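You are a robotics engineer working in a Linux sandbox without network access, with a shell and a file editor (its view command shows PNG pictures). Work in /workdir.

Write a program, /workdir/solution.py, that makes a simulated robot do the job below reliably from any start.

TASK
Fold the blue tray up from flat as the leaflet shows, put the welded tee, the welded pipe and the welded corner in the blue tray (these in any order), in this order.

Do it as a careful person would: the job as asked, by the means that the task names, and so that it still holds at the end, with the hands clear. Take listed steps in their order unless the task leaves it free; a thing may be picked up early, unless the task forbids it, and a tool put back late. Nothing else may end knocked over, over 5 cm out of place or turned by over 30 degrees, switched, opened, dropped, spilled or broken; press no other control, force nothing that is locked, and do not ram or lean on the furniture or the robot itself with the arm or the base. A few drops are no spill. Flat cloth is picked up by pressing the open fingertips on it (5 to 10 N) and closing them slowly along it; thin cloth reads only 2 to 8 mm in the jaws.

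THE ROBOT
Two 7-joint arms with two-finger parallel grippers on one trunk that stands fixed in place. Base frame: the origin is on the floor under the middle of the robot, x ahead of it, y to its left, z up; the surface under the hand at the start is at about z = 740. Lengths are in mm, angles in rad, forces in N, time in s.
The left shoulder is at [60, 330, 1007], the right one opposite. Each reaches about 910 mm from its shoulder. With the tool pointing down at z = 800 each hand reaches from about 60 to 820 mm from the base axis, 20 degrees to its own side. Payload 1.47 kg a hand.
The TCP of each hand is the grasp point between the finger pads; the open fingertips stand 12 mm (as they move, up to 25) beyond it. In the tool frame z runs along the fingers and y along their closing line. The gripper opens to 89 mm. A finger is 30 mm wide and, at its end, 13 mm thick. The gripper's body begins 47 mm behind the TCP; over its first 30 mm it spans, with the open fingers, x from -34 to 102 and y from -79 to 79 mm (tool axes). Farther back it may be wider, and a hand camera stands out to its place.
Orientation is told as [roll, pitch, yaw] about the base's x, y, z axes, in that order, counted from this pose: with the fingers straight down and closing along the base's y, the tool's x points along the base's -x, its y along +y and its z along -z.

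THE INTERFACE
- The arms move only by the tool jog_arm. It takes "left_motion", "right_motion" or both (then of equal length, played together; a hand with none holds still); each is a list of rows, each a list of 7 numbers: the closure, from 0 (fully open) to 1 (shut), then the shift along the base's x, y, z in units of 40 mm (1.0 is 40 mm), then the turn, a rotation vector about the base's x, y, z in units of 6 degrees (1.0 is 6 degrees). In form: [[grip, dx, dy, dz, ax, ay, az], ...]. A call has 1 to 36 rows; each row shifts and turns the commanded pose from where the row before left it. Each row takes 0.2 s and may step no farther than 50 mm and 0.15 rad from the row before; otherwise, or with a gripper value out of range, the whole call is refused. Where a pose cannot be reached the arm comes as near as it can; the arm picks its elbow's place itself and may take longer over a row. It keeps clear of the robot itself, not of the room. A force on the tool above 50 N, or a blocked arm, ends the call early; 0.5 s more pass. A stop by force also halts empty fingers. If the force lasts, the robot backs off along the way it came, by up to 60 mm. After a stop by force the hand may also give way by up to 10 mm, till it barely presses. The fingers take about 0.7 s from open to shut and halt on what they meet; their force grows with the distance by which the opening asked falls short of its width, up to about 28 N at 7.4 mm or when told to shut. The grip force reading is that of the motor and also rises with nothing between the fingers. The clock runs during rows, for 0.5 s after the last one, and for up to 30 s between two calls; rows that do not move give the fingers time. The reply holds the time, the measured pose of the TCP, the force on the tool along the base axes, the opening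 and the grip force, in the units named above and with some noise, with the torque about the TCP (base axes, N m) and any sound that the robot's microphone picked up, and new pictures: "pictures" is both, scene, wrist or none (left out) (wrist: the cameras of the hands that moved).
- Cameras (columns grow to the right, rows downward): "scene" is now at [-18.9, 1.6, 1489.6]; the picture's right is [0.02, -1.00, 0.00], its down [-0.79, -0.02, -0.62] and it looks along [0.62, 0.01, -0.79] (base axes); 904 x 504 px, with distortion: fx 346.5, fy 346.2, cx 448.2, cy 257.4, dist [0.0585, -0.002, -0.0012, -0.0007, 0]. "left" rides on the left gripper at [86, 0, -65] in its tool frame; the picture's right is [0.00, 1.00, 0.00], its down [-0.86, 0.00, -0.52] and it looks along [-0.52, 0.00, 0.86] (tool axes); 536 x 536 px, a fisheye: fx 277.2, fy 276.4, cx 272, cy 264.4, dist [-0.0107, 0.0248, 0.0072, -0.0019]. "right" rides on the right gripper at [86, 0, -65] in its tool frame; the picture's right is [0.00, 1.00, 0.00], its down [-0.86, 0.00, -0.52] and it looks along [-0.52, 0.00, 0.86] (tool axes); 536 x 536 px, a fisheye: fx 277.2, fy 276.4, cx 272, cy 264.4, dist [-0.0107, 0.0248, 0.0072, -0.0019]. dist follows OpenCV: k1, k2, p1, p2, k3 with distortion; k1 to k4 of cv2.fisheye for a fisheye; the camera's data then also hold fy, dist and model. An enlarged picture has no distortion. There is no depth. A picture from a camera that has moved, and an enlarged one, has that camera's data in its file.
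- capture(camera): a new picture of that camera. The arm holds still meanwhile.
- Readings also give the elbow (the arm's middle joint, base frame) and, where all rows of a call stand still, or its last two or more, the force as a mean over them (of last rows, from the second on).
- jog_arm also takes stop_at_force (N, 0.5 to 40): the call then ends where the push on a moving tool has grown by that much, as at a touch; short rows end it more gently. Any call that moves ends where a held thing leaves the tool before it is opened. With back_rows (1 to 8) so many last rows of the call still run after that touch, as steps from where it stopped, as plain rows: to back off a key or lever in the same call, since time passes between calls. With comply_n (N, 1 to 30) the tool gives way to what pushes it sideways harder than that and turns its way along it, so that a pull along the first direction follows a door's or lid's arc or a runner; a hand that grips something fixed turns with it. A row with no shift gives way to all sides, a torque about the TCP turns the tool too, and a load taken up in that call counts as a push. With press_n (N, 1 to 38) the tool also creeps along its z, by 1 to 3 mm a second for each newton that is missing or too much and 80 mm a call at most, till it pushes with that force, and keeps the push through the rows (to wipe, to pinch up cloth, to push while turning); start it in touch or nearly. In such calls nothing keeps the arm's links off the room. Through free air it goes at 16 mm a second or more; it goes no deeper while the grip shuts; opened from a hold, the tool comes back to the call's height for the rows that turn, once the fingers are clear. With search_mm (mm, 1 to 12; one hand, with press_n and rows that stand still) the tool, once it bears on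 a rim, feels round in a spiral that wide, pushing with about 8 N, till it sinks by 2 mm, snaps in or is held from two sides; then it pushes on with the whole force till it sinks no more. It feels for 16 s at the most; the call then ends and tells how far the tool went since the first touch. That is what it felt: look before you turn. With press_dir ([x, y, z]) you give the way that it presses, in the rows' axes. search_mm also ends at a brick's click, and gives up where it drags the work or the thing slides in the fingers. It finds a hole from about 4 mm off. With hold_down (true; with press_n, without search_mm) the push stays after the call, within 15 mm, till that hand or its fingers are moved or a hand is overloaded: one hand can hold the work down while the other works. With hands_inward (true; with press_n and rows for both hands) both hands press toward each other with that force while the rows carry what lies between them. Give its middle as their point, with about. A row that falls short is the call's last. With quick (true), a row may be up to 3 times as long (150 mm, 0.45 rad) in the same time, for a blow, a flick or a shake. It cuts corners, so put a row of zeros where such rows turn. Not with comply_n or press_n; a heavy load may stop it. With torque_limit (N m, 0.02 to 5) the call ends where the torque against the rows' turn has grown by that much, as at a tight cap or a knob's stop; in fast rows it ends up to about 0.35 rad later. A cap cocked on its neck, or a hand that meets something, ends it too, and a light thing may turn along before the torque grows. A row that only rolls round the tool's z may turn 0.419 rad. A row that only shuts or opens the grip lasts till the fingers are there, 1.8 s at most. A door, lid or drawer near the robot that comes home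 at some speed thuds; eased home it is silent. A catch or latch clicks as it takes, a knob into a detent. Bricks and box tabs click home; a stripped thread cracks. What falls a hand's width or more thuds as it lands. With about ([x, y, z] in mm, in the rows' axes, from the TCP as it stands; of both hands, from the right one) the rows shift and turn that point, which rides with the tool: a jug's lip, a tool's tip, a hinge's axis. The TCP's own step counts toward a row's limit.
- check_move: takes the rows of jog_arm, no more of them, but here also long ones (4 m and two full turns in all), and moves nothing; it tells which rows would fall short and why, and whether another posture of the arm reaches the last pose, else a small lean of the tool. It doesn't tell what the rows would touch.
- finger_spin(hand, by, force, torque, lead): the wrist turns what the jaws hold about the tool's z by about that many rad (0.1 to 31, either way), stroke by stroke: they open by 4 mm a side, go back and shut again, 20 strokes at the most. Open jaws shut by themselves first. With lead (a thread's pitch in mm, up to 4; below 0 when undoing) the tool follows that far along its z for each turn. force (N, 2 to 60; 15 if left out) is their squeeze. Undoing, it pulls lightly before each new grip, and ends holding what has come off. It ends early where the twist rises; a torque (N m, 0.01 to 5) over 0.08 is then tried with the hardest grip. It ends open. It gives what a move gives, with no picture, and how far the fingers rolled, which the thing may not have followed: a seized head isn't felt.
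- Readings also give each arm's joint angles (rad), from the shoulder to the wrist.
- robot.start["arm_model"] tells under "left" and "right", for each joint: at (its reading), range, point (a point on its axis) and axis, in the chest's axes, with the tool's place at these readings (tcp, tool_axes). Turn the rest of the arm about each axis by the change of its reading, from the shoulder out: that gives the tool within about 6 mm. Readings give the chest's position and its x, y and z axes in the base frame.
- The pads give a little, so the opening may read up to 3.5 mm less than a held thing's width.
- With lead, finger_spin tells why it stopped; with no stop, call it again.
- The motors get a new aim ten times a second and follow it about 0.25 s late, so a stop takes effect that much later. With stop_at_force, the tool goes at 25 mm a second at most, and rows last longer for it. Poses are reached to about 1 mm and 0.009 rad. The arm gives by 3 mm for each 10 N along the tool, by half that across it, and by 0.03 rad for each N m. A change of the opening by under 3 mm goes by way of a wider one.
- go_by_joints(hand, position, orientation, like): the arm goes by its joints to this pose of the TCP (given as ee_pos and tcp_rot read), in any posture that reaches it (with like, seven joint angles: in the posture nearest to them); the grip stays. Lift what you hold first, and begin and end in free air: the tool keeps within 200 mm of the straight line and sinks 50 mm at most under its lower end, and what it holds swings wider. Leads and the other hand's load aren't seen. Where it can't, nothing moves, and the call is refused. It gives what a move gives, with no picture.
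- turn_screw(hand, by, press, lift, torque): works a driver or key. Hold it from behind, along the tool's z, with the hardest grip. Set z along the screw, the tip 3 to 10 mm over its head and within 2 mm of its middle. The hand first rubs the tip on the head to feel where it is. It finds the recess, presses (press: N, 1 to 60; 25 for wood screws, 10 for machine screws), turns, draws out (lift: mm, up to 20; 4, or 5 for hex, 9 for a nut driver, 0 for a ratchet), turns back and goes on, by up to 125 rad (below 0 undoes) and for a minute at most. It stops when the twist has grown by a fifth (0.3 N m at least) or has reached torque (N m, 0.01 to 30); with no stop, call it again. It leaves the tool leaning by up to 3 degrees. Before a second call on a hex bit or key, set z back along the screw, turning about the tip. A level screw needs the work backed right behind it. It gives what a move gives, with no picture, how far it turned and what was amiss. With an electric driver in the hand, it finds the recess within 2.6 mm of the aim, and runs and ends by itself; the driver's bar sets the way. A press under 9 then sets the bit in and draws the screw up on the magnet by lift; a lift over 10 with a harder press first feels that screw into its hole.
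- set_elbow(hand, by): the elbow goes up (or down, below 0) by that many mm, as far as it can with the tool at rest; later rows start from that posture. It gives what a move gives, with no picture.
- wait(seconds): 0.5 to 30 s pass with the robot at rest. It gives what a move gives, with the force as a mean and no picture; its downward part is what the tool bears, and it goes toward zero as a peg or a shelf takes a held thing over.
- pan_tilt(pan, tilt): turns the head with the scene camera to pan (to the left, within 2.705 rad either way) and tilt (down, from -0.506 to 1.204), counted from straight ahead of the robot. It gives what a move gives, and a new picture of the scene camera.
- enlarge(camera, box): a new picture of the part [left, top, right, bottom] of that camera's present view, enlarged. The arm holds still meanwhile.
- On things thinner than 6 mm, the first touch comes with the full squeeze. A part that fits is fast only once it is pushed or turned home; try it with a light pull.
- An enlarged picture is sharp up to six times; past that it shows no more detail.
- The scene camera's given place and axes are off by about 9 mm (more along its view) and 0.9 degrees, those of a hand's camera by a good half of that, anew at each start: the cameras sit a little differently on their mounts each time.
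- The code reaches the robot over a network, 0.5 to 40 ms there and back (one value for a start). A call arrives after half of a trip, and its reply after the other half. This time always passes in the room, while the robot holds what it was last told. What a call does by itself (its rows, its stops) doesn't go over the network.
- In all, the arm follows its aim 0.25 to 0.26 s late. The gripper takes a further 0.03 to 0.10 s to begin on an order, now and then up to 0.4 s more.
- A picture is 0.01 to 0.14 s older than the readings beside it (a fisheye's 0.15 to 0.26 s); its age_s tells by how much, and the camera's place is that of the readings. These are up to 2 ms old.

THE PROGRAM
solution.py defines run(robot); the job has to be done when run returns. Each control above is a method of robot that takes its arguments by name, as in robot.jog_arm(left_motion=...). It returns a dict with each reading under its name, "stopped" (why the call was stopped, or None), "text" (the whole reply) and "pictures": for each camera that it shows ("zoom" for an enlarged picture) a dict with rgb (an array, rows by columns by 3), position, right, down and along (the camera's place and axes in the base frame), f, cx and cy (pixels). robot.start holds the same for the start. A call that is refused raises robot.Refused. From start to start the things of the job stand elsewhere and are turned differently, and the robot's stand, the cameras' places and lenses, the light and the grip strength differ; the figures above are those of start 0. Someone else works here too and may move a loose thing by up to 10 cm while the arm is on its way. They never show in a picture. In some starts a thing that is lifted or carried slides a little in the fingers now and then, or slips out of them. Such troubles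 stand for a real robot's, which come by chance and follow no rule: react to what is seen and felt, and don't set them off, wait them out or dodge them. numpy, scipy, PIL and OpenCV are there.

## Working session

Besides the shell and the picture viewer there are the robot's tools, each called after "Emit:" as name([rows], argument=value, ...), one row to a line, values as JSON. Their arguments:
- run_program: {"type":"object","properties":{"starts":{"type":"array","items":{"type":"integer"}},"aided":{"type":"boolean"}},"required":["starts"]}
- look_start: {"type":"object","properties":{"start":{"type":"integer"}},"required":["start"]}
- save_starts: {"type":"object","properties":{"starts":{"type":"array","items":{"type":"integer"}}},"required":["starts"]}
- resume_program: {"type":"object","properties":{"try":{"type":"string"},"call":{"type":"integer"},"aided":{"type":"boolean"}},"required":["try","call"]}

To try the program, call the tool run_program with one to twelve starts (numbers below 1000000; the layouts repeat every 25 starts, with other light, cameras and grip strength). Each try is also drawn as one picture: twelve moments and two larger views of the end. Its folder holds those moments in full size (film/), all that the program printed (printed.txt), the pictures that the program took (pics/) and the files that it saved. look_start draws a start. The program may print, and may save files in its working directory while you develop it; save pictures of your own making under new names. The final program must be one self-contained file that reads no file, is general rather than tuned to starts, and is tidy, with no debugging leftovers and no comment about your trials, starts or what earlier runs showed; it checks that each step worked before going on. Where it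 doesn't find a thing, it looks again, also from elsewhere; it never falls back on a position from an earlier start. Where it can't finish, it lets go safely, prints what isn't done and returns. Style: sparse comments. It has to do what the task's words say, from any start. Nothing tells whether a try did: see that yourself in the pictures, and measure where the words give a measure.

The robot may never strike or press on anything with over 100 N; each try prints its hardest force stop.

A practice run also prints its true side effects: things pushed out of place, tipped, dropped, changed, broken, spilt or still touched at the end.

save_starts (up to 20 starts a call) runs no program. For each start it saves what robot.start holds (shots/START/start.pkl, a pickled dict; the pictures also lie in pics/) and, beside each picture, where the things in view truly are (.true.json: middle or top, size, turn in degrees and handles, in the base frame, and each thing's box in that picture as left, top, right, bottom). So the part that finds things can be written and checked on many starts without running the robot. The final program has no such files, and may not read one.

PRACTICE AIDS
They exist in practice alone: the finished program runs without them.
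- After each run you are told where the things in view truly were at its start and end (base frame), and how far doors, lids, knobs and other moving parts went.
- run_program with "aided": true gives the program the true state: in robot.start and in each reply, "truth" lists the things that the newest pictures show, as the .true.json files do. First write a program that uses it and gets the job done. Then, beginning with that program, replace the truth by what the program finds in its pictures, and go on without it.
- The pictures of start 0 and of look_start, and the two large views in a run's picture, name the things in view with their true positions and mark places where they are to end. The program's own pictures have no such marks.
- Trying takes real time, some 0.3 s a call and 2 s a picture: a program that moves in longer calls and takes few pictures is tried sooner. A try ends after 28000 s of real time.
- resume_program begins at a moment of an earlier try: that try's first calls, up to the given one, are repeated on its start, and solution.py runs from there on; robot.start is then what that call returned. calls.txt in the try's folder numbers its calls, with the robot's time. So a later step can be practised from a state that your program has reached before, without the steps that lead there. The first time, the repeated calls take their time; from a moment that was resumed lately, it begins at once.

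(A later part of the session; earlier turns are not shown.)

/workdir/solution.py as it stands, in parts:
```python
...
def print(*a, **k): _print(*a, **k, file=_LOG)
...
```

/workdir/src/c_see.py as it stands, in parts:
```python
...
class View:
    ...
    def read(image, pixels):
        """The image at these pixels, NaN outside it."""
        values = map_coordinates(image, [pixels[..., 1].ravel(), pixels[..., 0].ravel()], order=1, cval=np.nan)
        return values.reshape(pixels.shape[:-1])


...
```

```bash
cd /workdir; for s in 194 219 244 269 150 175 159 147; do echo "== $s"; head -1 runs/103_start$s/log.txt; grep -E "t=[0-9]+" runs/103_start$s/log.txt | tail -3; done; diff src/d_free.py dev/d_free_two_fingers.py
```

```text
== 194
OUT 244
   128 t=286 e1.0 P [-72  67] [7 1] [15  4 35] F [ 26 238] [-24  -4   9] T 636 -13 7 L 769 -65 17 w:34@109 e:36@194
   144 t=352 e1.0 P [-74  66] [8 2] [17  3 36] F [ 33 238] [-26  -4   7] T 638 -11 7 L 770 -62 16 w:31@107 e:32@194
== 171 t=403 T 639 -7 5 L 771 -63 14 w:29@109 e:30@195 | true T 644 -9 5
== 219
OUT 226
   126 t=278 e1.0 P [-74  61] [7 1] [16  2 35] F [ 27 219] [-25  -6  10] T 640 -10 7 L 779 -60 20 w:36@120 e:40@194
   140 t=352 e1.0 P [-74  62] [9 1] [14  4 35] F [ 33 220] [-25  -4   8] T 642 -8 8 L 784 -56 20 w:31@124 e:34@194
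== 165 t=381 T 647 -13 6 L 789 -66 19 w:32@125 e:35@194 | true T 649 -7 7
== 244
OUT 226
   127 t=282 e1.0 P [-79  56] [7 1] [15  1 36] F [ 33 220] [-24  -5   8] T 631 -15 6 L 768 -70 18 w:35@120 e:38@195
   137 t=343 e1.0 P [-79  55] [8 1] [15  3 34] F [ 38 220] [-25  -5   9] T 632 -14 6 L 770 -68 18 w:34@121 e:37@194
== 164 t=394 T 628 -15 4 L 765 -73 16 w:32@121 e:35@195 | true T 639 -12 5
== 269
OUT 244
   130 t=282 e1.0 P [-79  51] [7 1] [17  4 35] F [ 36 237] [-24  -5   7] T 634 -17 6 L 768 -71 17 w:35@113 e:37@194
   140 t=343 e1.0 P [-80  50] [8 2] [16  2 35] F [ 41 238] [-24  -4  10] T 635 -16 6 L 768 -69 16 w:32@112 e:34@194
== 167 t=378 T 630 -21 4 L 762 -79 14 w:31@110 e:32@194 | true T 641 -14 5
== 150
OUT 226
   103 t=170 e1.0 P [-59  92] [8 0] [16  1 35] F [ 30 220] [-22  -4   8] T 611 -28 -14 L 746 -84 -1 w:14@109 e:18@161
STOP STOP STOP STOP STOP STOP STOP STOP    131 t=229 e0.3 P [-68 -21] [-5 -6] [1 0 8] F [ 57 230] [0 0 0] T 634 66 -20 L 783 -6 -6
== 168 t=268 T 627 67 -19 L 781 -3 -7 | true T 634 66 -20
== 175
OUT 226
   103 t=189 e1.0 P [-58  93] [7 0] [14  1 36] F [ 31 221] [-22  -3   8] T 621 -29 -12 L 757 -81 -1 w:10@112 e:13@162
STOP STOP STOP STOP STOP STOP STOP STOP STOP STOP STOP    128 t=227 e0.3 P [-67 -39] [-6 -8] [1 2 7] F [ 60 231] [0 0 0] T 646 82 -18 L 796 13 -5
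== 165 t=265 T 644 83 -18 L 798 15 -6 | true T 647 83 -18
== 159
OUT 244
stopped in row 1 (right hand): the arm was blocked; the commanded pose is now the measured one stopped in row 1 (right hand): the arm was blocked; the commanded pose is now the measured one    265 t=316 e0.8 P [-87  52] [ 7 -1] [ 1 -1  4] F [ 52 236] [-3  1  4] T 579 173 -40
stopped in row 1 (right hand): the arm was blocked; the commanded pose is now the measured one stopped in row 1 (right hand): the arm was blocked; the commanded pose is now the measured one    295 t=345 e0.5 P [-91  45] [ 8 -1] [3 2 9] F [ 59 238] [-9 -2  4] T 586 175 -41
== 334 t=390 T 581 183 -41 L 752 127 0 e:23@95 i:32@193 | true T 591 177 -41
== 147
OUT 244
   150 t=253 e1.0 P [-66  41] [8 2] [15  2 34] F [ 55 237] [-24  -5  10] T 591 30 -50
   172 t=317 e1.0 P [-68  37] [8 2] [16  4 36] F [ 62 237] [-24  -6  10] T 596 32 -50
== 209 t=371 T 582 39 -54 L 775 -30 4 e:13@76 i:47@176 | true T 591 36 -54
76,77c76
<         y = np.clip(self.line, -148, 148) if abs(self.line) < SINGLE else OUT * np.sign(self.line)
<         return self.leaflet.at(-gap, y, height)
---
>         return self.leaflet.at(-gap, np.clip(self.line, -148, 148), height)
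```

```bash
cd /workdir; cp src/d_free.py dev/d_free_single_finger.py; cp dev/d_free_two_fingers.py src/d_free.py; cd src; ./mk.sh a_base.py b_tray.py c_see.py c_eyes.py d_fold.py d_free.py e_parts.py f_job.py; cd ..; diff dev/sol_101.py solution.py; python -c "import ast,sys; ast.parse(open('solution.py').read()); import solution; print('ok', solution.run)"; python -m pyflakes solution.py 2>&1 | head; grep -nE "open\(|truth|pickle|SINGLE|OUT\b" solution.py; wc -l solution.py; cp solution.py dev/sol_104.py
```

```text
1154c1154,1155
<         self.depth, self.line = depths.max(), np.clip(np.average(places, weights=(depths + 6) ** 3), -180, 180)
---
>         middle, deepest = np.average(places, weights=(depths + 6) ** 3), places[depths.argmax()]
>         self.depth, self.line = depths.max(), np.clip(middle + 1.5 * (deepest - middle), -180, 180)
ok <function run at 0x7fd1952331a0>
python3.13: No module named pyflakes
1601 solution.py
```

Emit:
run_program(starts=[417,418,419,421,422,425,414,415,416,420,423,424], aided=false)

```text
start 417: the program ran to its end; ended at 1346 s after 716 calls; force stops 0; side effects: none; picture: runs/104_start417/film.png
truly, at the start (base frame, mm): blue tray middle [648.0, -39.0, 742.0], turned 92.0 degrees; welded tee middle [398.0, 223.0, 758.0], turned -177.0 degrees; blue tray inside top [644.0, -39.0, 744.0], turned 92.0 degrees; welded pipe middle [533.0, -443.0, 760.0], turned -131.0 degrees; welded corner middle [479.0, -256.0, 758.0], turned -11.0 degrees; blue tray right back ear middle [546.0, 93.0, 744.0], turned to -0.0 degrees (shut 90.0, open 0.0); blue tray left inner wall middle [655.0, -248.0, 742.0], turned to -0.0 degrees (shut 90.0, open 0.0); blue tray left wall top middle [654.0, -213.0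, 742.0], turned to -0.0 degrees (shut 90.0, open 0.0); blue tray left back ear middle [556.0, -177.0, 742.0], turned to 0.4 degrees (shut 90.0, open 0.0); blue tray left outer wall middle [653.0, -178.0, 742.0], turned to 0.4 degrees (shut 90.0, open 0.0); blue tray back wall middle [550.0, -42.0, 743.0], turned to 1.2 degrees (shut 90.0, open 0.0); blue tray right outer wall middle [643.0, 101.0, 743.0], turned to -0.4 degrees (shut 90.0, open 0.0); blue tray right wall top middle [641.0, 136.0, 743.0], turned to -0.4 degrees (shut 90.0, open 0.0); blue tray right inner wall middle [640.0, 170.0, 743.0], turned to -0.6 degrees (shut 90.0, open 0.0); blue tray left front ear middle [749.0, -170.0, 742.0], turned to 0.0 degrees (shut 90.0, open 0.0); blue tray right front ear middle [739.0, 100.0, 744.0], turned to -0.3 degrees (shut 90.0, open 0.0)
truly, at the end (base frame, mm): blue tray middle [484.0, 40.0, 741.0], turned 90.0 degrees; welded tee middle [484.0, 93.0, 761.0], turned -91.0 degrees; blue tray inside top [480.0, 40.0, 743.0], turned 90.0 degrees; welded pipe middle [482.0, 38.0, 763.0], turned -38.0 degrees; welded corner middle [483.0, -19.0, 761.0], turned -91.0 degrees; blue tray right wall top middle [484.0, 145.0, 805.0], turned to 81.6 degrees (shut 90.0, open 0.0); blue tray right back ear middle [445.0, 145.0, 774.0], turned to 89.5 degrees (shut 90.0, open 0.0); blue tray right outer wall middle [484.0, 148.0, 773.0], turned to 89.6 degrees (shut 90.0, open 0.0); blue tray right inner wall middle [484.0, 141.0, 774.0], turned to 97.6 degrees (shut 90.0, open 0.0); blue tray right front ear middle [523.0, 145.0, 774.0], turned to 89.5 degrees (shut 90.0, open 0.0); long apron middle [554.0, -801.0, 767.0], turned 0.0 degrees; blue tray left wall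 top middle [483.0, -66.0, 805.0], turned to 84.8 degrees (shut 90.0, open 0.0)
truly, parts that move: blue tray right back ear turns from 90 (shut) to 0 (open) degrees: -0 at the start, -4.6 to 155 on the way, 89.5 at the end; blue tray left inner wall turns from 90 (shut) to 0 (open) degrees: -0 at the start, -0 to 136.5 on the way, 94.5 at the end; blue tray left wall top turns from 90 (shut) to 0 (open) degrees: -0 at the start, -0.3 to 86 on the way, 84.8 at the end; blue tray left back ear turns from 90 (shut) to 0 (open) degrees: 0.4 at the start, -4.6 to 157 on the way, 89.5 at the end; blue tray left outer wall turns from 90 (shut) to 0 (open) degrees: 0.4 at the start, -0.1 to 90.8 on the way, 89.5 at the end; blue tray back wall turns from 90 (shut) to 0 (open) degrees: 1.2 at the start, -0.1 to 138 on the way, 85.3 at the end; blue tray right outer wall turns from 90 (shut) to 0 (open) degrees: -0.4 at the start, -0.7 to 90.4 on the way, 89.6 at the end; blue tray right wall top turns from 90 (shut) to 0 (open) degrees: -0.4 at the start, -0.5 to 85.6 on the way, 81.6 at the end

start 418: the program ran to its end; ended at 354 s after 118 calls; force stops 0; side effects: none; picture: runs/104_start418/film.png
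truly, at the start (base frame, mm): blue tray middle [551.0, 49.0, 742.0], turned -149.0 degrees; welded tee middle [564.0, 349.0, 758.0], turned -109.0 degrees; blue tray inside top [554.0, 45.0, 744.0], turned -149.0 degrees; welded pipe middle [452.0, -275.0, 760.0], turned 109.0 degrees; welded corner middle [572.0, -144.0, 758.0], turned 118.0 degrees; blue tray right back ear middle [486.0, -104.0, 742.0], turned to -0.0 degrees (shut 90.0, open 0.0); blue tray right inner wall middle [372.0, -59.0, 742.0], turned to -0.0 degrees (shut 90.0, open 0.0); blue tray right wall top middle [402.0, -41.0, 742.0], turned to -0.0 degrees (shut 90.0, open 0.0); blue tray right outer wall middle [431.0, -23.0, 742.0], turned to -0.0 degrees (shut 90.0, open 0.0); blue tray front wall middle [501.0, 133.0, 742.0], turned to 0.6 degrees (shut 90.0, open 0.0); blue tray back wall middle [602.0, -35.0, 742.0], turned to -1.4 degrees (shut 90.0, open 0.0); blue tray right front ear middle [386.0, 62.0, 742.0], turned to 0.0 degrees (shut 90.0, open 0.0); blue tray left front ear middle [617.0, 201.0, 742.0], turned to 0.1 degrees (shut 90.0, open 0.0); blue tray left outer wall middle [671.0, 121.0, 743.0], turned to 1.6 degrees (shut 90.0, open 0.0); leaflet middle [820.0, -110.0, 873.0], turned -82.0 degrees; blue tray left wall top middle [701.0, 139.0, 744.0], turned to -0.0 degrees (shut 90.0, open 0.0)
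truly, at the end (base frame, mm): blue tray middle [530.0, 49.0, 742.0], turned -152.0 degrees; welded tee middle [564.0, 349.0, 758.0], turned -109.0 degrees; blue tray inside top [532.0, 46.0, 744.0], turned -152.0 degrees; welded pipe middle [452.0, -275.0, 760.0], turned 109.0 degrees; welded corner middle [572.0, -144.0, 758.0], turned 118.0 degrees; blue tray left front ear middle [603.0, 199.0, 742.0], turned to 0.1 degrees (shut 90.0, open 0.0); blue tray front wall middle [483.0, 136.0, 741.0], turned to 0.7 degrees (shut 90.0, open 0.0); blue tray right back ear middle [457.0, -100.0, 743.0], turned to 0.1 degrees (shut 90.0, open 0.0); long apron middle [604.0, -801.0, 767.0], turned 0.0 degrees
truly, parts that move: blue tray right back ear turns from 90 (shut) to 0 (open) degrees: -0 at the start, -0 to 0.1 on the way, 0.1 at the end; blue tray right inner wall turns from 90 (shut) to 0 (open) degrees: -0 at the start, -0 to -0 on the way, -0 at the end; blue tray right wall top turns from 90 (shut) to 0 (open) degrees: -0 at the start, -0 to -0 on the way, -0 at the end; blue tray right outer wall turns from 90 (shut) to 0 (open) degrees: -0 at the start, -0 to 0.5 on the way, 0.4 at the end; blue tray front wall turns from 90 (shut) to 0 (open) degrees: 0.6 at the start, 0.6 to 0.7 on the way, 0.7 at the end; blue tray back wall turns from 90 (shut) to 0 (open) degrees: -1.4 at the start, -1.5 to -1.2 on the way, -1.4 at the end; blue tray right front ear turns from 90 (shut) to 0 (open) degrees: 0 at the start, 0 to 0.5 on the way, 0.4 at the end; blue tray left front ear turns from 90 (shut) to 0 (open) degrees: 0.1 at the start, 0.1 to 0.1 on the way, 0.1 at the end
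Not done: folding the tray, the tee, the pipe, the corner (the blank stays caught under the leaflet).

start 419: the program ran to its end; ended at 1176 s after 516 calls; force stops 2, the hardest at 50 N; side effects: none; picture: runs/104_start419/film.png
truly, at the start (base frame, mm): blue tray middle [666.0, -18.0, 742.0], turned 92.0 degrees; welded tee middle [434.0, 114.0, 758.0], turned 158.0 degrees; blue tray inside top [662.0, -18.0, 744.0], turned 92.0 degrees; welded pipe middle [454.0, -385.0, 760.0], turned -40.0 degrees; welded corner middle [608.0, -392.0, 758.0], turned -89.0 degrees; blue tray right back ear middle [565.0, 114.0, 742.0], turned to -0.0 degrees (shut 90.0, open 0.0); blue tray back wall middle [567.0, -21.0, 742.0], turned to 0.0 degrees (shut 90.0, open 0.0); blue tray right outer wall middle [661.0, 122.0, 742.0], turned to -0.0 degrees (shut 90.0, open 0.0); blue tray right wall top middle [660.0, 157.0, 742.0], turned to -0.0 degrees (shut 90.0, open 0.0); blue tray right inner wall middle [659.0, 191.0, 742.0], turned to -0.0 degrees (shut 90.0, open 0.0); blue tray right front ear middle [758.0, 120.0, 744.0], turned to 1.3 degrees (shut 90.0, open 0.0); blue tray left back ear middle [573.0, -155.0, 742.0], turned to 0.0 degrees (shut 90.0, open 0.0); blue tray front wall middle [764.0, -15.0, 743.0], turned to -0.3 degrees (shut 90.0, open 0.0); blue tray left outer wall middle [670.0, -158.0, 742.0], turned to -0.0 degrees (shut 90.0, open 0.0); blue tray left inner wall middle [672.0, -227.0, 742.0], turned to -0.0 degrees (shut 90.0, open 0.0); blue tray left wall top middle [671.0, -192.0, 742.0], turned to -0.0 degrees (shut 90.0, open 0.0)
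truly, at the end (base frame, mm): blue tray middle [686.0, 111.0, 743.0], turned 68.0 degrees; welded tee middle [433.0, 114.0, 758.0], turned 159.0 degrees; blue tray inside top [682.0, 112.0, 744.0], turned 68.0 degrees; welded pipe middle [454.0, -385.0, 760.0], turned -40.0 degrees; welded corner middle [608.0, -392.0, 758.0], turned -89.0 degrees; blue tray right back ear middle [647.0, 272.0, 744.0], turned to -0.0 degrees (shut 90.0, open 0.0); long apron middle [604.0, -751.0, 767.0], turned 0.0 degrees; blue tray back wall middle [595.0, 147.0, 743.0], turned to 0.2 degrees (shut 90.0, open 0.0); long apron middle [604.0, -797.0, 767.0], turned 0.0 degrees; blue tray right inner wall middle [764.0, 305.0, 744.0], turned to -0.0 degrees (shut 90.0, open 0.0); blue tray right wall top middle [751.0, 273.0, 744.0], turned to -0.0 degrees (shut 90.0, open 0.0)
truly, parts that move: blue tray right back ear turns from 90 (shut) to 0 (open) degrees: -0 at the start, -0.3 to 0.4 on the way, -0 at the end; blue tray back wall turns from 90 (shut) to 0 (open) degrees: 0 at the start, 0 to 2 on the way, 0.2 at the end; blue tray right outer wall turns from 90 (shut) to 0 (open) degrees: -0 at the start, -0.3 to 0.8 on the way, -0.1 at the end; blue tray right wall top turns from 90 (shut) to 0 (open) degrees: -0 at the start, -0.1 to -0 on the way, -0 at the end; blue tray right inner wall turns from 90 (shut) to 0 (open) degrees: -0 at the start, -0.1 to -0 on the way, -0 at the end; blue tray right front ear turns from 90 (shut) to 0 (open) degrees: 1.3 at the start, -1.2 to 1.3 on the way, 0.2 at the end; blue tray left back ear turns from 90 (shut) to 0 (open) degrees: 0 at the start, 0 to 1.1 on the way, 0.7 at the end; blue tray front wall turns from 90 (shut) to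 0 (open) degrees: -0.3 at the start, -1.4 to 1.4 on the way, 0.7 at the end
Not done: folding the tray, the tee, the pipe, the corner (the blank stays caught under the leaflet).

start 421: the program ran to its end; ended at 1242 s after 874 calls; force stops 1, the hardest at 50 N; side effects: none; picture: runs/104_start421/film.png
truly, at the start (base frame, mm): blue tray middle [600.0, 113.0, 743.0], turned -160.0 degrees; welded tee middle [627.0, 369.0, 758.0], turned 68.0 degrees; blue tray inside top [601.0, 109.0, 744.0], turned -160.0 degrees; welded pipe middle [649.0, -265.0, 760.0], turned -180.0 degrees; welded corner middle [643.0, -149.0, 758.0], turned 75.0 degrees; blue tray front wall middle [565.0, 205.0, 744.0], turned to -0.0 degrees (shut 90.0, open 0.0); blue tray right front ear middle [439.0, 156.0, 743.0], turned to -0.0 degrees (shut 90.0, open 0.0); long apron middle [654.0, -701.0, 767.0], turned 0.0 degrees; long apron middle [654.0, -747.0, 767.0], turned 0.0 degrees; blue tray right outer wall middle [468.0, 64.0, 742.0], turned to 0.3 degrees (shut 90.0, open 0.0); long rib middle [654.0, -793.0, 767.0], turned 0.0 degrees; blue tray right wall top middle [436.0, 52.0, 742.0], turned to -0.0 degrees (shut 90.0, open 0.0); blue tray left front ear middle [692.0, 250.0, 745.0], turned to -0.0 degrees (shut 90.0, open 0.0); blue tray right inner wall middle [404.0, 40.0, 742.0], turned to -0.0 degrees (shut 90.0, open 0.0); long rib middle [654.0, -839.0, 767.0], turned 0.0 degrees; blue tray left outer wall middle [731.0, 162.0, 743.0], turned to -0.2 degrees (shut 90.0, open 0.0)
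truly, at the end (base frame, mm): blue tray middle [602.0, 135.0, 743.0], turned -149.0 degrees; welded tee middle [627.0, 369.0, 758.0], turned 68.0 degrees; blue tray inside top [604.0, 132.0, 744.0], turned -149.0 degrees; welded pipe middle [649.0, -265.0, 760.0], turned -180.0 degrees; welded corner middle [643.0, -149.0, 758.0], turned 75.0 degrees; blue tray front wall middle [551.0, 219.0, 744.0], turned to 0.1 degrees (shut 90.0, open 0.0); blue tray left front ear middle [668.0, 288.0, 744.0], turned to 0.8 degrees (shut 90.0, open 0.0); long apron middle [654.0, -701.0, 767.0], turned 0.0 degrees; blue tray right front ear middle [437.0, 148.0, 744.0], turned to 0.5 degrees (shut 90.0, open 0.0); long apron middle [654.0, -747.0, 767.0], turned 0.0 degrees
truly, parts that move: blue tray front wall turns from 90 (shut) to 0 (open) degrees: -0 at the start, -0.3 to 0.2 on the way, 0.1 at the end; blue tray right front ear turns from 90 (shut) to 0 (open) degrees: -0 at the start, -0 to 1 on the way, 0.5 at the end; blue tray right outer wall turns from 90 (shut) to 0 (open) degrees: 0.3 at the start, 0 to 0.7 on the way, 0.3 at the end; blue tray right wall top turns from 90 (shut) to 0 (open) degrees: -0 at the start, -0.2 to -0 on the way, -0.2 at the end; blue tray left front ear turns from 90 (shut) to 0 (open) degrees: -0 at the start, -0 to 1.3 on the way, 0.8 at the end; blue tray right inner wall turns from 90 (shut) to 0 (open) degrees: -0 at the start, -0.1 to -0 on the way, -0.1 at the end; blue tray left outer wall turns from 90 (shut) to 0 (open) degrees: -0.2 at the start, -0.3 to 2.1 on the way, 0.5 at the end; blue tray back wall turns from 90 (shut) to 0 (open) degrees: 1.7 at the start, 1.6 to 2.2 on the way, 2.1 at the end
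Not done: folding the tray, the tee, the pipe, the corner (the blank stays caught under the leaflet).

start 422: the program ran to its end; ended at 1119 s after 544 calls; force stops 1, the hardest at 50 N; side effects: none; picture: runs/104_start422/film.png
truly, at the start (base frame, mm): blue tray middle [596.0, 22.0, 743.0], turned -138.0 degrees; welded tee middle [548.0, 405.0, 758.0], turned -66.0 degrees; blue tray inside top [599.0, 19.0, 745.0], turned -138.0 degrees; welded pipe middle [683.0, -272.0, 760.0], turned 153.0 degrees; welded corner middle [650.0, -200.0, 758.0], turned -83.0 degrees; blue tray front wall middle [531.0, 95.0, 742.0], turned to 1.6 degrees (shut 90.0, open 0.0); blue tray right inner wall middle [441.0, -118.0, 743.0], turned to 0.0 degrees (shut 90.0, open 0.0); blue tray right wall top middle [467.0, -95.0, 743.0], turned to 0.0 degrees (shut 90.0, open 0.0); blue tray right front ear middle [432.0, 4.0, 742.0], turned to 0.1 degrees (shut 90.0, open 0.0); blue tray right outer wall middle [493.0, -72.0, 743.0], turned to -0.0 degrees (shut 90.0, open 0.0); blue tray right back ear middle [561.0, -140.0, 746.0], turned to -0.0 degrees (shut 90.0, open 0.0); blue tray left front ear middle [632.0, 184.0, 741.0], turned to 0.0 degrees (shut 90.0, open 0.0); blue tray left outer wall middle [700.0, 116.0, 744.0], turned to 0.6 degrees (shut 90.0, open 0.0); blue tray left wall top middle [726.0, 139.0, 744.0], turned to 1.0 degrees (shut 90.0, open 0.0); blue tray back wall middle [662.0, -51.0, 746.0], turned to -0.9 degrees (shut 90.0, open 0.0); blue tray left inner wall middle [752.0, 162.0, 746.0], turned to 1.0 degrees (shut 90.0, open 0.0)
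truly, at the end (base frame, mm): blue tray middle [597.0, 34.0, 743.0], turned -139.0 degrees; welded tee middle [548.0, 405.0, 758.0], turned -66.0 degrees; blue tray inside top [599.0, 31.0, 744.0], turned -139.0 degrees; welded pipe middle [683.0, -272.0, 760.0], turned 153.0 degrees; welded corner middle [650.0, -200.0, 758.0], turned -83.0 degrees; long apron middle [604.0, -651.0, 767.0], turned 0.0 degrees; long apron middle [604.0, -697.0, 767.0], turned 0.0 degrees; long rib middle [604.0, -743.0, 767.0], turned 0.0 degrees; blue tray left front ear middle [636.0, 195.0, 742.0], turned to 0.5 degrees (shut 90.0, open 0.0); long rib middle [604.0, -789.0, 767.0], turned 0.0 degrees; blue tray right back ear middle [557.0, -127.0, 744.0], turned to -0.1 degrees (shut 90.0, open 0.0); blue tray right inner wall middle [438.0, -102.0, 743.0], turned to -0.0 degrees (shut 90.0, open 0.0); blue tray front wall middle [533.0, 108.0, 742.0], turned to 1.1 degrees (shut 90.0, open 0.0)
truly, parts that move: blue tray front wall turns from 90 (shut) to 0 (open) degrees: 1.6 at the start, 0.6 to 1.6 on the way, 1.1 at the end; blue tray right inner wall turns from 90 (shut) to 0 (open) degrees: 0 at the start, -0.1 to 0 on the way, -0 at the end; blue tray right wall top turns from 90 (shut) to 0 (open) degrees: 0 at the start, -0.3 to 0 on the way, -0 at the end; blue tray right front ear turns from 90 (shut) to 0 (open) degrees: 0.1 at the start, 0 to 0.8 on the way, 0.5 at the end; blue tray right outer wall turns from 90 (shut) to 0 (open) degrees: -0 at the start, -0.1 to 0.5 on the way, -0 at the end; blue tray right back ear turns from 90 (shut) to 0 (open) degrees: -0 at the start, -0.3 to -0 on the way, -0.1 at the end; blue tray left front ear turns from 90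 (shut) to 0 (open) degrees: 0 at the start, 0 to 1.3 on the way, 0.5 at the end; blue tray left outer wall turns from 90 (shut) to 0 (open) degrees: 0.6 at the start, -0 to 1.6 on the way, 0.8 at the end
drag: stopped in row 9 (right hand): the force on the tool passed its limit at 50 N (the readings are from after the stop); the commanded pose is now the measured one
Not done: folding the tray, the tee, the pipe, the corner (the blank stays caught under the leaflet).

start 425: the program ran to its end; ended at 1382 s after 712 calls; force stops 11, the hardest at 50 N; side effects: none; picture: runs/104_start425/film.png
truly, at the start (base frame, mm): blue tray middle [618.0, -36.0, 743.0], turned 74.0 degrees; welded tee middle [564.0, 298.0, 758.0], turned 31.0 degrees; blue tray inside top [614.0, -35.0, 744.0], turned 74.0 degrees; welded pipe middle [548.0, -401.0, 760.0], turned -156.0 degrees; welded corner middle [609.0, -439.0, 758.0], turned -97.0 degrees; blue tray left back ear middle [488.0, -139.0, 743.0], turned to -0.0 degrees (shut 90.0, open 0.0); blue tray left inner wall middle [561.0, -237.0, 744.0], turned to -0.0 degrees (shut 90.0, open 0.0); blue tray left wall top middle [571.0, -204.0, 744.0], turned to -0.0 degrees (shut 90.0, open 0.0); blue tray left outer wall middle [580.0, -171.0, 744.0], turned to -0.3 degrees (shut 90.0, open 0.0); blue tray back wall middle [524.0, -9.0, 742.0], turned to 0.0 degrees (shut 90.0, open 0.0); blue tray right back ear middle [562.0, 120.0, 742.0], turned to 0.4 degrees (shut 90.0, open 0.0); blue tray left front ear middle [675.0, -192.0, 744.0], turned to -0.0 degrees (shut 90.0, open 0.0); blue tray right outer wall middle [656.0, 99.0, 742.0], turned to 0.2 degrees (shut 90.0, open 0.0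); blue tray right wall top middle [666.0, 133.0, 742.0], turned to 0.0 degrees (shut 90.0, open 0.0); blue tray right inner wall middle [675.0, 166.0, 742.0], turned to 0.0 degrees (shut 90.0, open 0.0)
truly, at the end (base frame, mm): blue tray middle [467.0, 45.0, 741.0], turned 91.0 degrees; welded tee middle [467.0, 98.0, 761.0], turned 91.0 degrees; blue tray inside top [463.0, 44.0, 743.0], turned 91.0 degrees; welded pipe middle [469.0, 44.0, 763.0], turned -57.0 degrees; welded corner middle [468.0, -11.0, 761.0], turned 1.0 degrees; blue tray right wall top middle [466.0, 150.0, 805.0], turned to 84.0 degrees (shut 90.0, open 0.0); blue tray right outer wall middle [466.0, 153.0, 773.0], turned to 89.5 degrees (shut 90.0, open 0.0); blue tray right back ear middle [426.0, 149.0, 774.0], turned to 89.5 degrees (shut 90.0, open 0.0); blue tray right inner wall middle [466.0, 146.0, 774.0], turned to 95.3 degrees (shut 90.0, open 0.0); blue tray right front ear middle [505.0, 150.0, 774.0], turned to 89.5 degrees (shut 90.0, open 0.0); long apron middle [604.0, -751.0, 767.0], turned 0.0 degrees; long apron middle [604.0, -797.0, 767.0], turned 0.0 degrees; blue tray left wall top middle [469.0, -61.0, 805.0], turned to 84.9 degrees (shut 90.0, open 0.0)
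truly, parts that move: blue tray left back ear turns from 90 (shut) to 0 (open) degrees: -0 at the start, -0.4 to 150.7 on the way, 89.5 at the end; blue tray left inner wall turns from 90 (shut) to 0 (open) degrees: -0 at the start, -0 to 132.4 on the way, 94.5 at the end; blue tray left wall top turns from 90 (shut) to 0 (open) degrees: -0 at the start, -0.2 to 86 on the way, 84.9 at the end; blue tray left outer wall turns from 90 (shut) to 0 (open) degrees: -0.3 at the start, -1 to 90.9 on the way, 89.5 at the end; blue tray back wall turns from 90 (shut) to 0 (open) degrees: 0 at the start, 0 to 132.1 on the way, 84.9 at the end; blue tray right back ear turns from 90 (shut) to 0 (open) degrees: 0.4 at the start, -0.5 to 150.7 on the way, 89.5 at the end; blue tray left front ear turns from 90 (shut) to 0 (open) degrees: -0 at the start, -6.7 to 159.8 on the way, 89.5 at the end; blue tray right outer wall turns from 90 (shut) to 0 (open) degrees: 0.2 at the start, -0.8 to 90.5 on the way, 89.5 at the end
shift_part: no tee between the fingers

start 414: the program ran to its end; ended at 1126 s after 592 calls; force stops 0; side effects: none; picture: runs/104_start414/film.png
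truly, at the start (base frame, mm): blue tray middle [591.0, 7.0, 741.0], turned 75.0 degrees; welded tee middle [459.0, 378.0, 758.0], turned -90.0 degrees; blue tray inside top [588.0, 8.0, 743.0], turned 75.0 degrees; welded pipe middle [583.0, -272.0, 760.0], turned -132.0 degrees; welded corner middle [602.0, -341.0, 758.0], turned -141.0 degrees; blue tray right back ear middle [533.0, 162.0, 741.0], turned to 0.0 degrees (shut 90.0, open 0.0); blue tray back wall middle [497.0, 32.0, 741.0], turned to 0.0 degrees (shut 90.0, open 0.0); blue tray left back ear middle [463.0, -98.0, 741.0], turned to 0.0 degrees (shut 90.0, open 0.0); blue tray left inner wall middle [537.0, -195.0, 741.0], turned to 0.0 degrees (shut 90.0, open 0.0); blue tray left wall top middle [546.0, -162.0, 741.0], turned to 0.0 degrees (shut 90.0, open 0.0); blue tray right outer wall middle [628.0, 142.0, 741.0], turned to 0.0 degrees (shut 90.0, open 0.0); blue tray left outer wall middle [555.0, -128.0, 741.0], turned to 0.0 degrees (shut 90.0, open 0.0); blue tray right wall top middle [637.0, 176.0, 741.0], turned to 0.0 degrees (shut 90.0, open 0.0); blue tray right inner wall middle [645.0, 209.0, 741.0], turned to 0.0 degrees (shut 90.0, open 0.0); blue tray left front ear middle [650.0, -148.0, 741.0], turned to 0.0 degrees (shut 90.0, open 0.0); blue tray right front ear middle [720.0, 112.0, 741.0], turned to 0.0 degrees (shut 90.0, open 0.0)
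truly, at the end (base frame, mm): blue tray middle [470.0, 38.0, 741.0], turned 91.0 degrees; welded tee middle [471.0, 93.0, 761.0], turned -89.0 degrees; blue tray inside top [466.0, 38.0, 743.0], turned 91.0 degrees; welded pipe middle [469.0, 39.0, 763.0], turned -56.0 degrees; welded corner middle [492.0, -20.0, 761.0], turned -89.0 degrees; blue tray right wall top middle [468.0, 143.0, 805.0], turned to 81.3 degrees (shut 90.0, open 0.0); blue tray right outer wall middle [468.0, 146.0, 773.0], turned to 89.6 degrees (shut 90.0, open 0.0); blue tray right back ear middle [429.0, 142.0, 774.0], turned to 89.6 degrees (shut 90.0, open 0.0); blue tray right inner wall middle [468.0, 139.0, 774.0], turned to 97.9 degrees (shut 90.0, open 0.0); blue tray right front ear middle [507.0, 144.0, 774.0], turned to 89.6 degrees (shut 90.0, open 0.0); long apron middle [604.0, -751.0, 767.0], turned 0.0 degrees; blue tray left wall top middle [472.0, -67.0, 805.0], turned to 84.8 degrees (shut 90.0, open 0.0); long apron middle [604.0, -797.0, 767.0], turned 0.0 degrees
truly, parts that move: blue tray right back ear turns from 90 (shut) to 0 (open) degrees: 0 at the start, -2.7 to 151.9 on the way, 89.6 at the end; blue tray back wall turns from 90 (shut) to 0 (open) degrees: 0 at the start, -0.3 to 136.6 on the way, 86.1 at the end; blue tray left back ear turns from 90 (shut) to 0 (open) degrees: 0 at the start, -2.7 to 158.3 on the way, 89.5 at the end; blue tray left inner wall turns from 90 (shut) to 0 (open) degrees: 0 at the start, 0 to 121.8 on the way, 94.6 at the end; blue tray left wall top turns from 90 (shut) to 0 (open) degrees: 0 at the start, -0.9 to 85.9 on the way, 84.8 at the end; blue tray right outer wall turns from 90 (shut) to 0 (open) degrees: 0 at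 the start, -0.1 to 90.5 on the way, 89.6 at the end; blue tray left outer wall turns from 90 (shut) to 0 (open) degrees: 0 at the start, -0.1 to 90.7 on the way, 89.5 at the end; blue tray right wall top turns from 90 (shut) to 0 (open) degrees: 0 at the start, -0.2 to 85.4 on the way, 81.3 at the end

start 415: the program ran to its end; ended at 301 s after 253 calls; force stops 0; side effects: none; picture: runs/104_start415/film.png
truly, at the start (base frame, mm): blue tray middle [590.0, -187.0, 741.0], turned 102.0 degrees; welded tee middle [384.0, 48.0, 758.0], turned -132.0 degrees; blue tray inside top [586.0, -188.0, 743.0], turned 102.0 degrees; welded pipe middle [408.0, -351.0, 760.0], turned 26.0 degrees; welded corner middle [523.0, -476.0, 758.0], turned -57.0 degrees; blue tray right back ear middle [468.0, -75.0, 741.0], turned to 0.0 degrees (shut 90.0, open 0.0); blue tray right wall top middle [554.0, -16.0, 741.0], turned to 0.0 degrees (shut 90.0, open 0.0); blue tray right outer wall middle [561.0, -50.0, 741.0], turned to 0.0 degrees (shut 90.0, open 0.0); blue tray right inner wall middle [547.0, 18.0, 741.0], turned to 0.0 degrees (shut 90.0, open 0.0); blue tray back wall middle [494.0, -207.0, 741.0], turned to 0.0 degrees (shut 90.0, open 0.0); blue tray left back ear middle [523.0, -339.0, 741.0], turned to 0.0 degrees (shut 90.0, open 0.0); blue tray right front ear middle [657.0, -35.0, 741.0], turned to 0.0 degrees (shut 90.0, open 0.0); blue tray left inner wall middle [633.0, -392.0, 741.0], turned to 0.0 degrees (shut 90.0, open 0.0); blue tray left wall top middle [626.0, -358.0, 741.0], turned to 0.0 degrees (shut 90.0, open 0.0); blue tray left outer wall middle [619.0, -324.0, 741.0], turned to 0.0 degrees (shut 90.0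, open 0.0); blue tray front wall middle [686.0, -167.0, 741.0], turned to 0.0 degrees (shut 90.0, open 0.0)
truly, at the end (base frame, mm): blue tray middle [580.0, -185.0, 741.0], turned 101.0 degrees; welded tee middle [641.0, 270.0, 758.0], turned -96.0 degrees; blue tray inside top [576.0, -186.0, 743.0], turned 101.0 degrees; welded pipe middle [408.0, -351.0, 760.0], turned 26.0 degrees; welded corner middle [523.0, -476.0, 758.0], turned -57.0 degrees; blue tray left back ear middle [512.0, -336.0, 742.0], turned to 0.0 degrees (shut 90.0, open 0.0); blue tray left inner wall middle [621.0, -390.0, 742.0], turned to -0.0 degrees (shut 90.0, open 0.0); blue tray left wall top middle [615.0, -357.0, 742.0], turned to -0.0 degrees (shut 90.0, open 0.0); blue tray left outer wall middle [608.0, -322.0, 742.0], turned to 0.3 degrees (shut 90.0, open 0.0); blue tray back wall middle [484.0, -204.0, 742.0], turned to 0.2 degrees (shut 90.0, open 0.0); blue tray left front ear middle [702.0, -298.0, 742.0], turned to 0.0 degrees (shut 90.0, open 0.0)
truly, parts that move: blue tray right back ear turns from 90 (shut) to 0 (open) degrees: 0 at the start, 0 to 0 on the way, -0 at the end; blue tray right wall top turns from 90 (shut) to 0 (open) degrees: 0 at the start, 0 to 0 on the way, -0 at the end; blue tray right outer wall turns from 90 (shut) to 0 (open) degrees: 0 at the start, 0 to 0.1 on the way, 0 at the end; blue tray right inner wall turns from 90 (shut) to 0 (open) degrees: 0 at the start, 0 to 0 on the way, 0 at the end; blue tray back wall turns from 90 (shut) to 0 (open) degrees: 0 at the start, 0 to 0.2 on the way, 0.2 at the end; blue tray left back ear turns from 90 (shut) to 0 (open) degrees: 0 at the start, 0 to 0 on the way, 0 at the end; blue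 tray right front ear turns from 90 (shut) to 0 (open) degrees: 0 at the start, 0 to 0 on the way, 0 at the end; blue tray left inner wall turns from 90 (shut) to 0 (open) degrees: 0 at the start, 0 to 0 on the way, -0 at the end
shift_part: the corner is not where it was
shift_part: the corner is not where it was
shift_part: the corner is not where it was
shift_part: the corner is not where it was
shift_part: the corner is not where it was
shift_part: the corner is not where it was
shift_part: the corner is not where it was
shift_part: the corner is not where it was
shift_part: the corner is not where it was
shift_part: the corner is not where it was
shift_part: the corner is not where it was
Not done: folding the tray, the tee, the pipe, the corner (the blank could not be slid to a place to fold it).

start 416: the program ran to its end; ended at 1037 s after 540 calls; force stops 0; side effects: none; picture: runs/104_start416/film.png
truly, at the start (base frame, mm): blue tray middle [570.0, -62.0, 741.0], turned -134.0 degrees; welded tee middle [437.0, 175.0, 758.0], turned 156.0 degrees; blue tray inside top [573.0, -65.0, 743.0], turned -134.0 degrees; welded pipe middle [495.0, -392.0, 760.0], turned -12.0 degrees; welded corner middle [631.0, -335.0, 758.0], turned -109.0 degrees; blue tray right inner wall middle [424.0, -212.0, 741.0], turned to 0.0 degrees (shut 90.0, open 0.0); blue tray right wall top middle [448.0, -187.0, 741.0], turned to 0.0 degrees (shut 90.0, open 0.0); blue tray right outer wall middle [472.0, -162.0, 741.0], turned to 0.0 degrees (shut 90.0, open 0.0); blue tray front wall middle [500.0, 6.0, 741.0], turned to 0.0 degrees (shut 90.0, open 0.0); blue tray right front ear middle [407.0, -91.0, 741.0], turned to 0.0 degrees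 (shut 90.0, open 0.0); blue tray right back ear middle [545.0, -226.0, 741.0], turned to 0.0 degrees (shut 90.0, open 0.0); blue tray left front ear middle [595.0, 102.0, 741.0], turned to 0.0 degrees (shut 90.0, open 0.0); blue tray left outer wall middle [668.0, 38.0, 741.0], turned to 0.0 degrees (shut 90.0, open 0.0); blue tray back wall middle [640.0, -131.0, 741.0], turned to 0.0 degrees (shut 90.0, open 0.0)
truly, at the end (base frame, mm): blue tray middle [479.0, 37.0, 741.0], turned -90.0 degrees; welded tee middle [479.0, 93.0, 761.0], turned 90.0 degrees; blue tray inside top [483.0, 37.0, 743.0], turned -90.0 degrees; welded pipe middle [482.0, 35.0, 763.0], turned 82.0 degrees; welded corner middle [480.0, -19.0, 761.0], turned 180.0 degrees; long apron middle [604.0, -701.0, 767.0], turned 0.0 degrees; blue tray left wall top middle [479.0, 143.0, 805.0], turned to 77.4 degrees (shut 90.0, open 0.0); blue tray left front ear middle [439.0, 143.0, 775.0], turned to 89.6 degrees (shut 90.0, open 0.0); blue tray left outer wall middle [479.0, 146.0, 773.0], turned to 89.7 degrees (shut 90.0, open 0.0); blue tray left inner wall middle [479.0, 139.0, 775.0], turned to 101.8 degrees (shut 90.0, open 0.0); blue tray left back ear middle [517.0, 143.0, 773.0], turned to 89.6 degrees (shut 90.0, open 0.0); long apron middle [604.0, -747.0, 767.0], turned 0.0 degrees; long rib middle [604.0, -793.0, 767.0], turned 0.0 degrees; blue tray right wall top middle [479.0, -68.0, 805.0], turned to 84.2 degrees (shut 90.0, open 0.0)
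truly, parts that move: blue tray right inner wall turns from 90 (shut) to 0 (open) degrees: 0 at the start, -0.1 to 122.6 on the way, 95.1 at the end; blue tray right wall top turns from 90 (shut) to 0 (open) degrees: 0 at the start, -0.2 to 85.4 on the way, 84.2 at the end; blue tray right outer wall turns from 90 (shut) to 0 (open) degrees: 0 at the start, -0.1 to 90.4 on the way, 89.6 at the end; blue tray front wall turns from 90 (shut) to 0 (open) degrees: 0 at the start, -1 to 136.2 on the way, 84.4 at the end; blue tray right front ear turns from 90 (shut) to 0 (open) degrees: 0 at the start, -2.2 to 150.7 on the way, 89.5 at the end; blue tray right back ear turns from 90 (shut) to 0 (open) degrees: 0 at the start, -7.1 to 153.2 on the way, 89.6 at the end; blue tray left front ear turns from 90 (shut) to 0 (open) degrees: 0 at the start, -2.2 to 153 on the way, 89.6 at the end; blue tray left outer wall turns from 90 (shut) to 0 (open) degrees: 0 at the start, -0.1 to 90.5 on the way, 89.7 at the end
shift_part: no tee between the fingers

start 420: the program ran to its end; ended at 1093 s after 556 calls; force stops 0; side effects: none; picture: runs/104_start420/film.png
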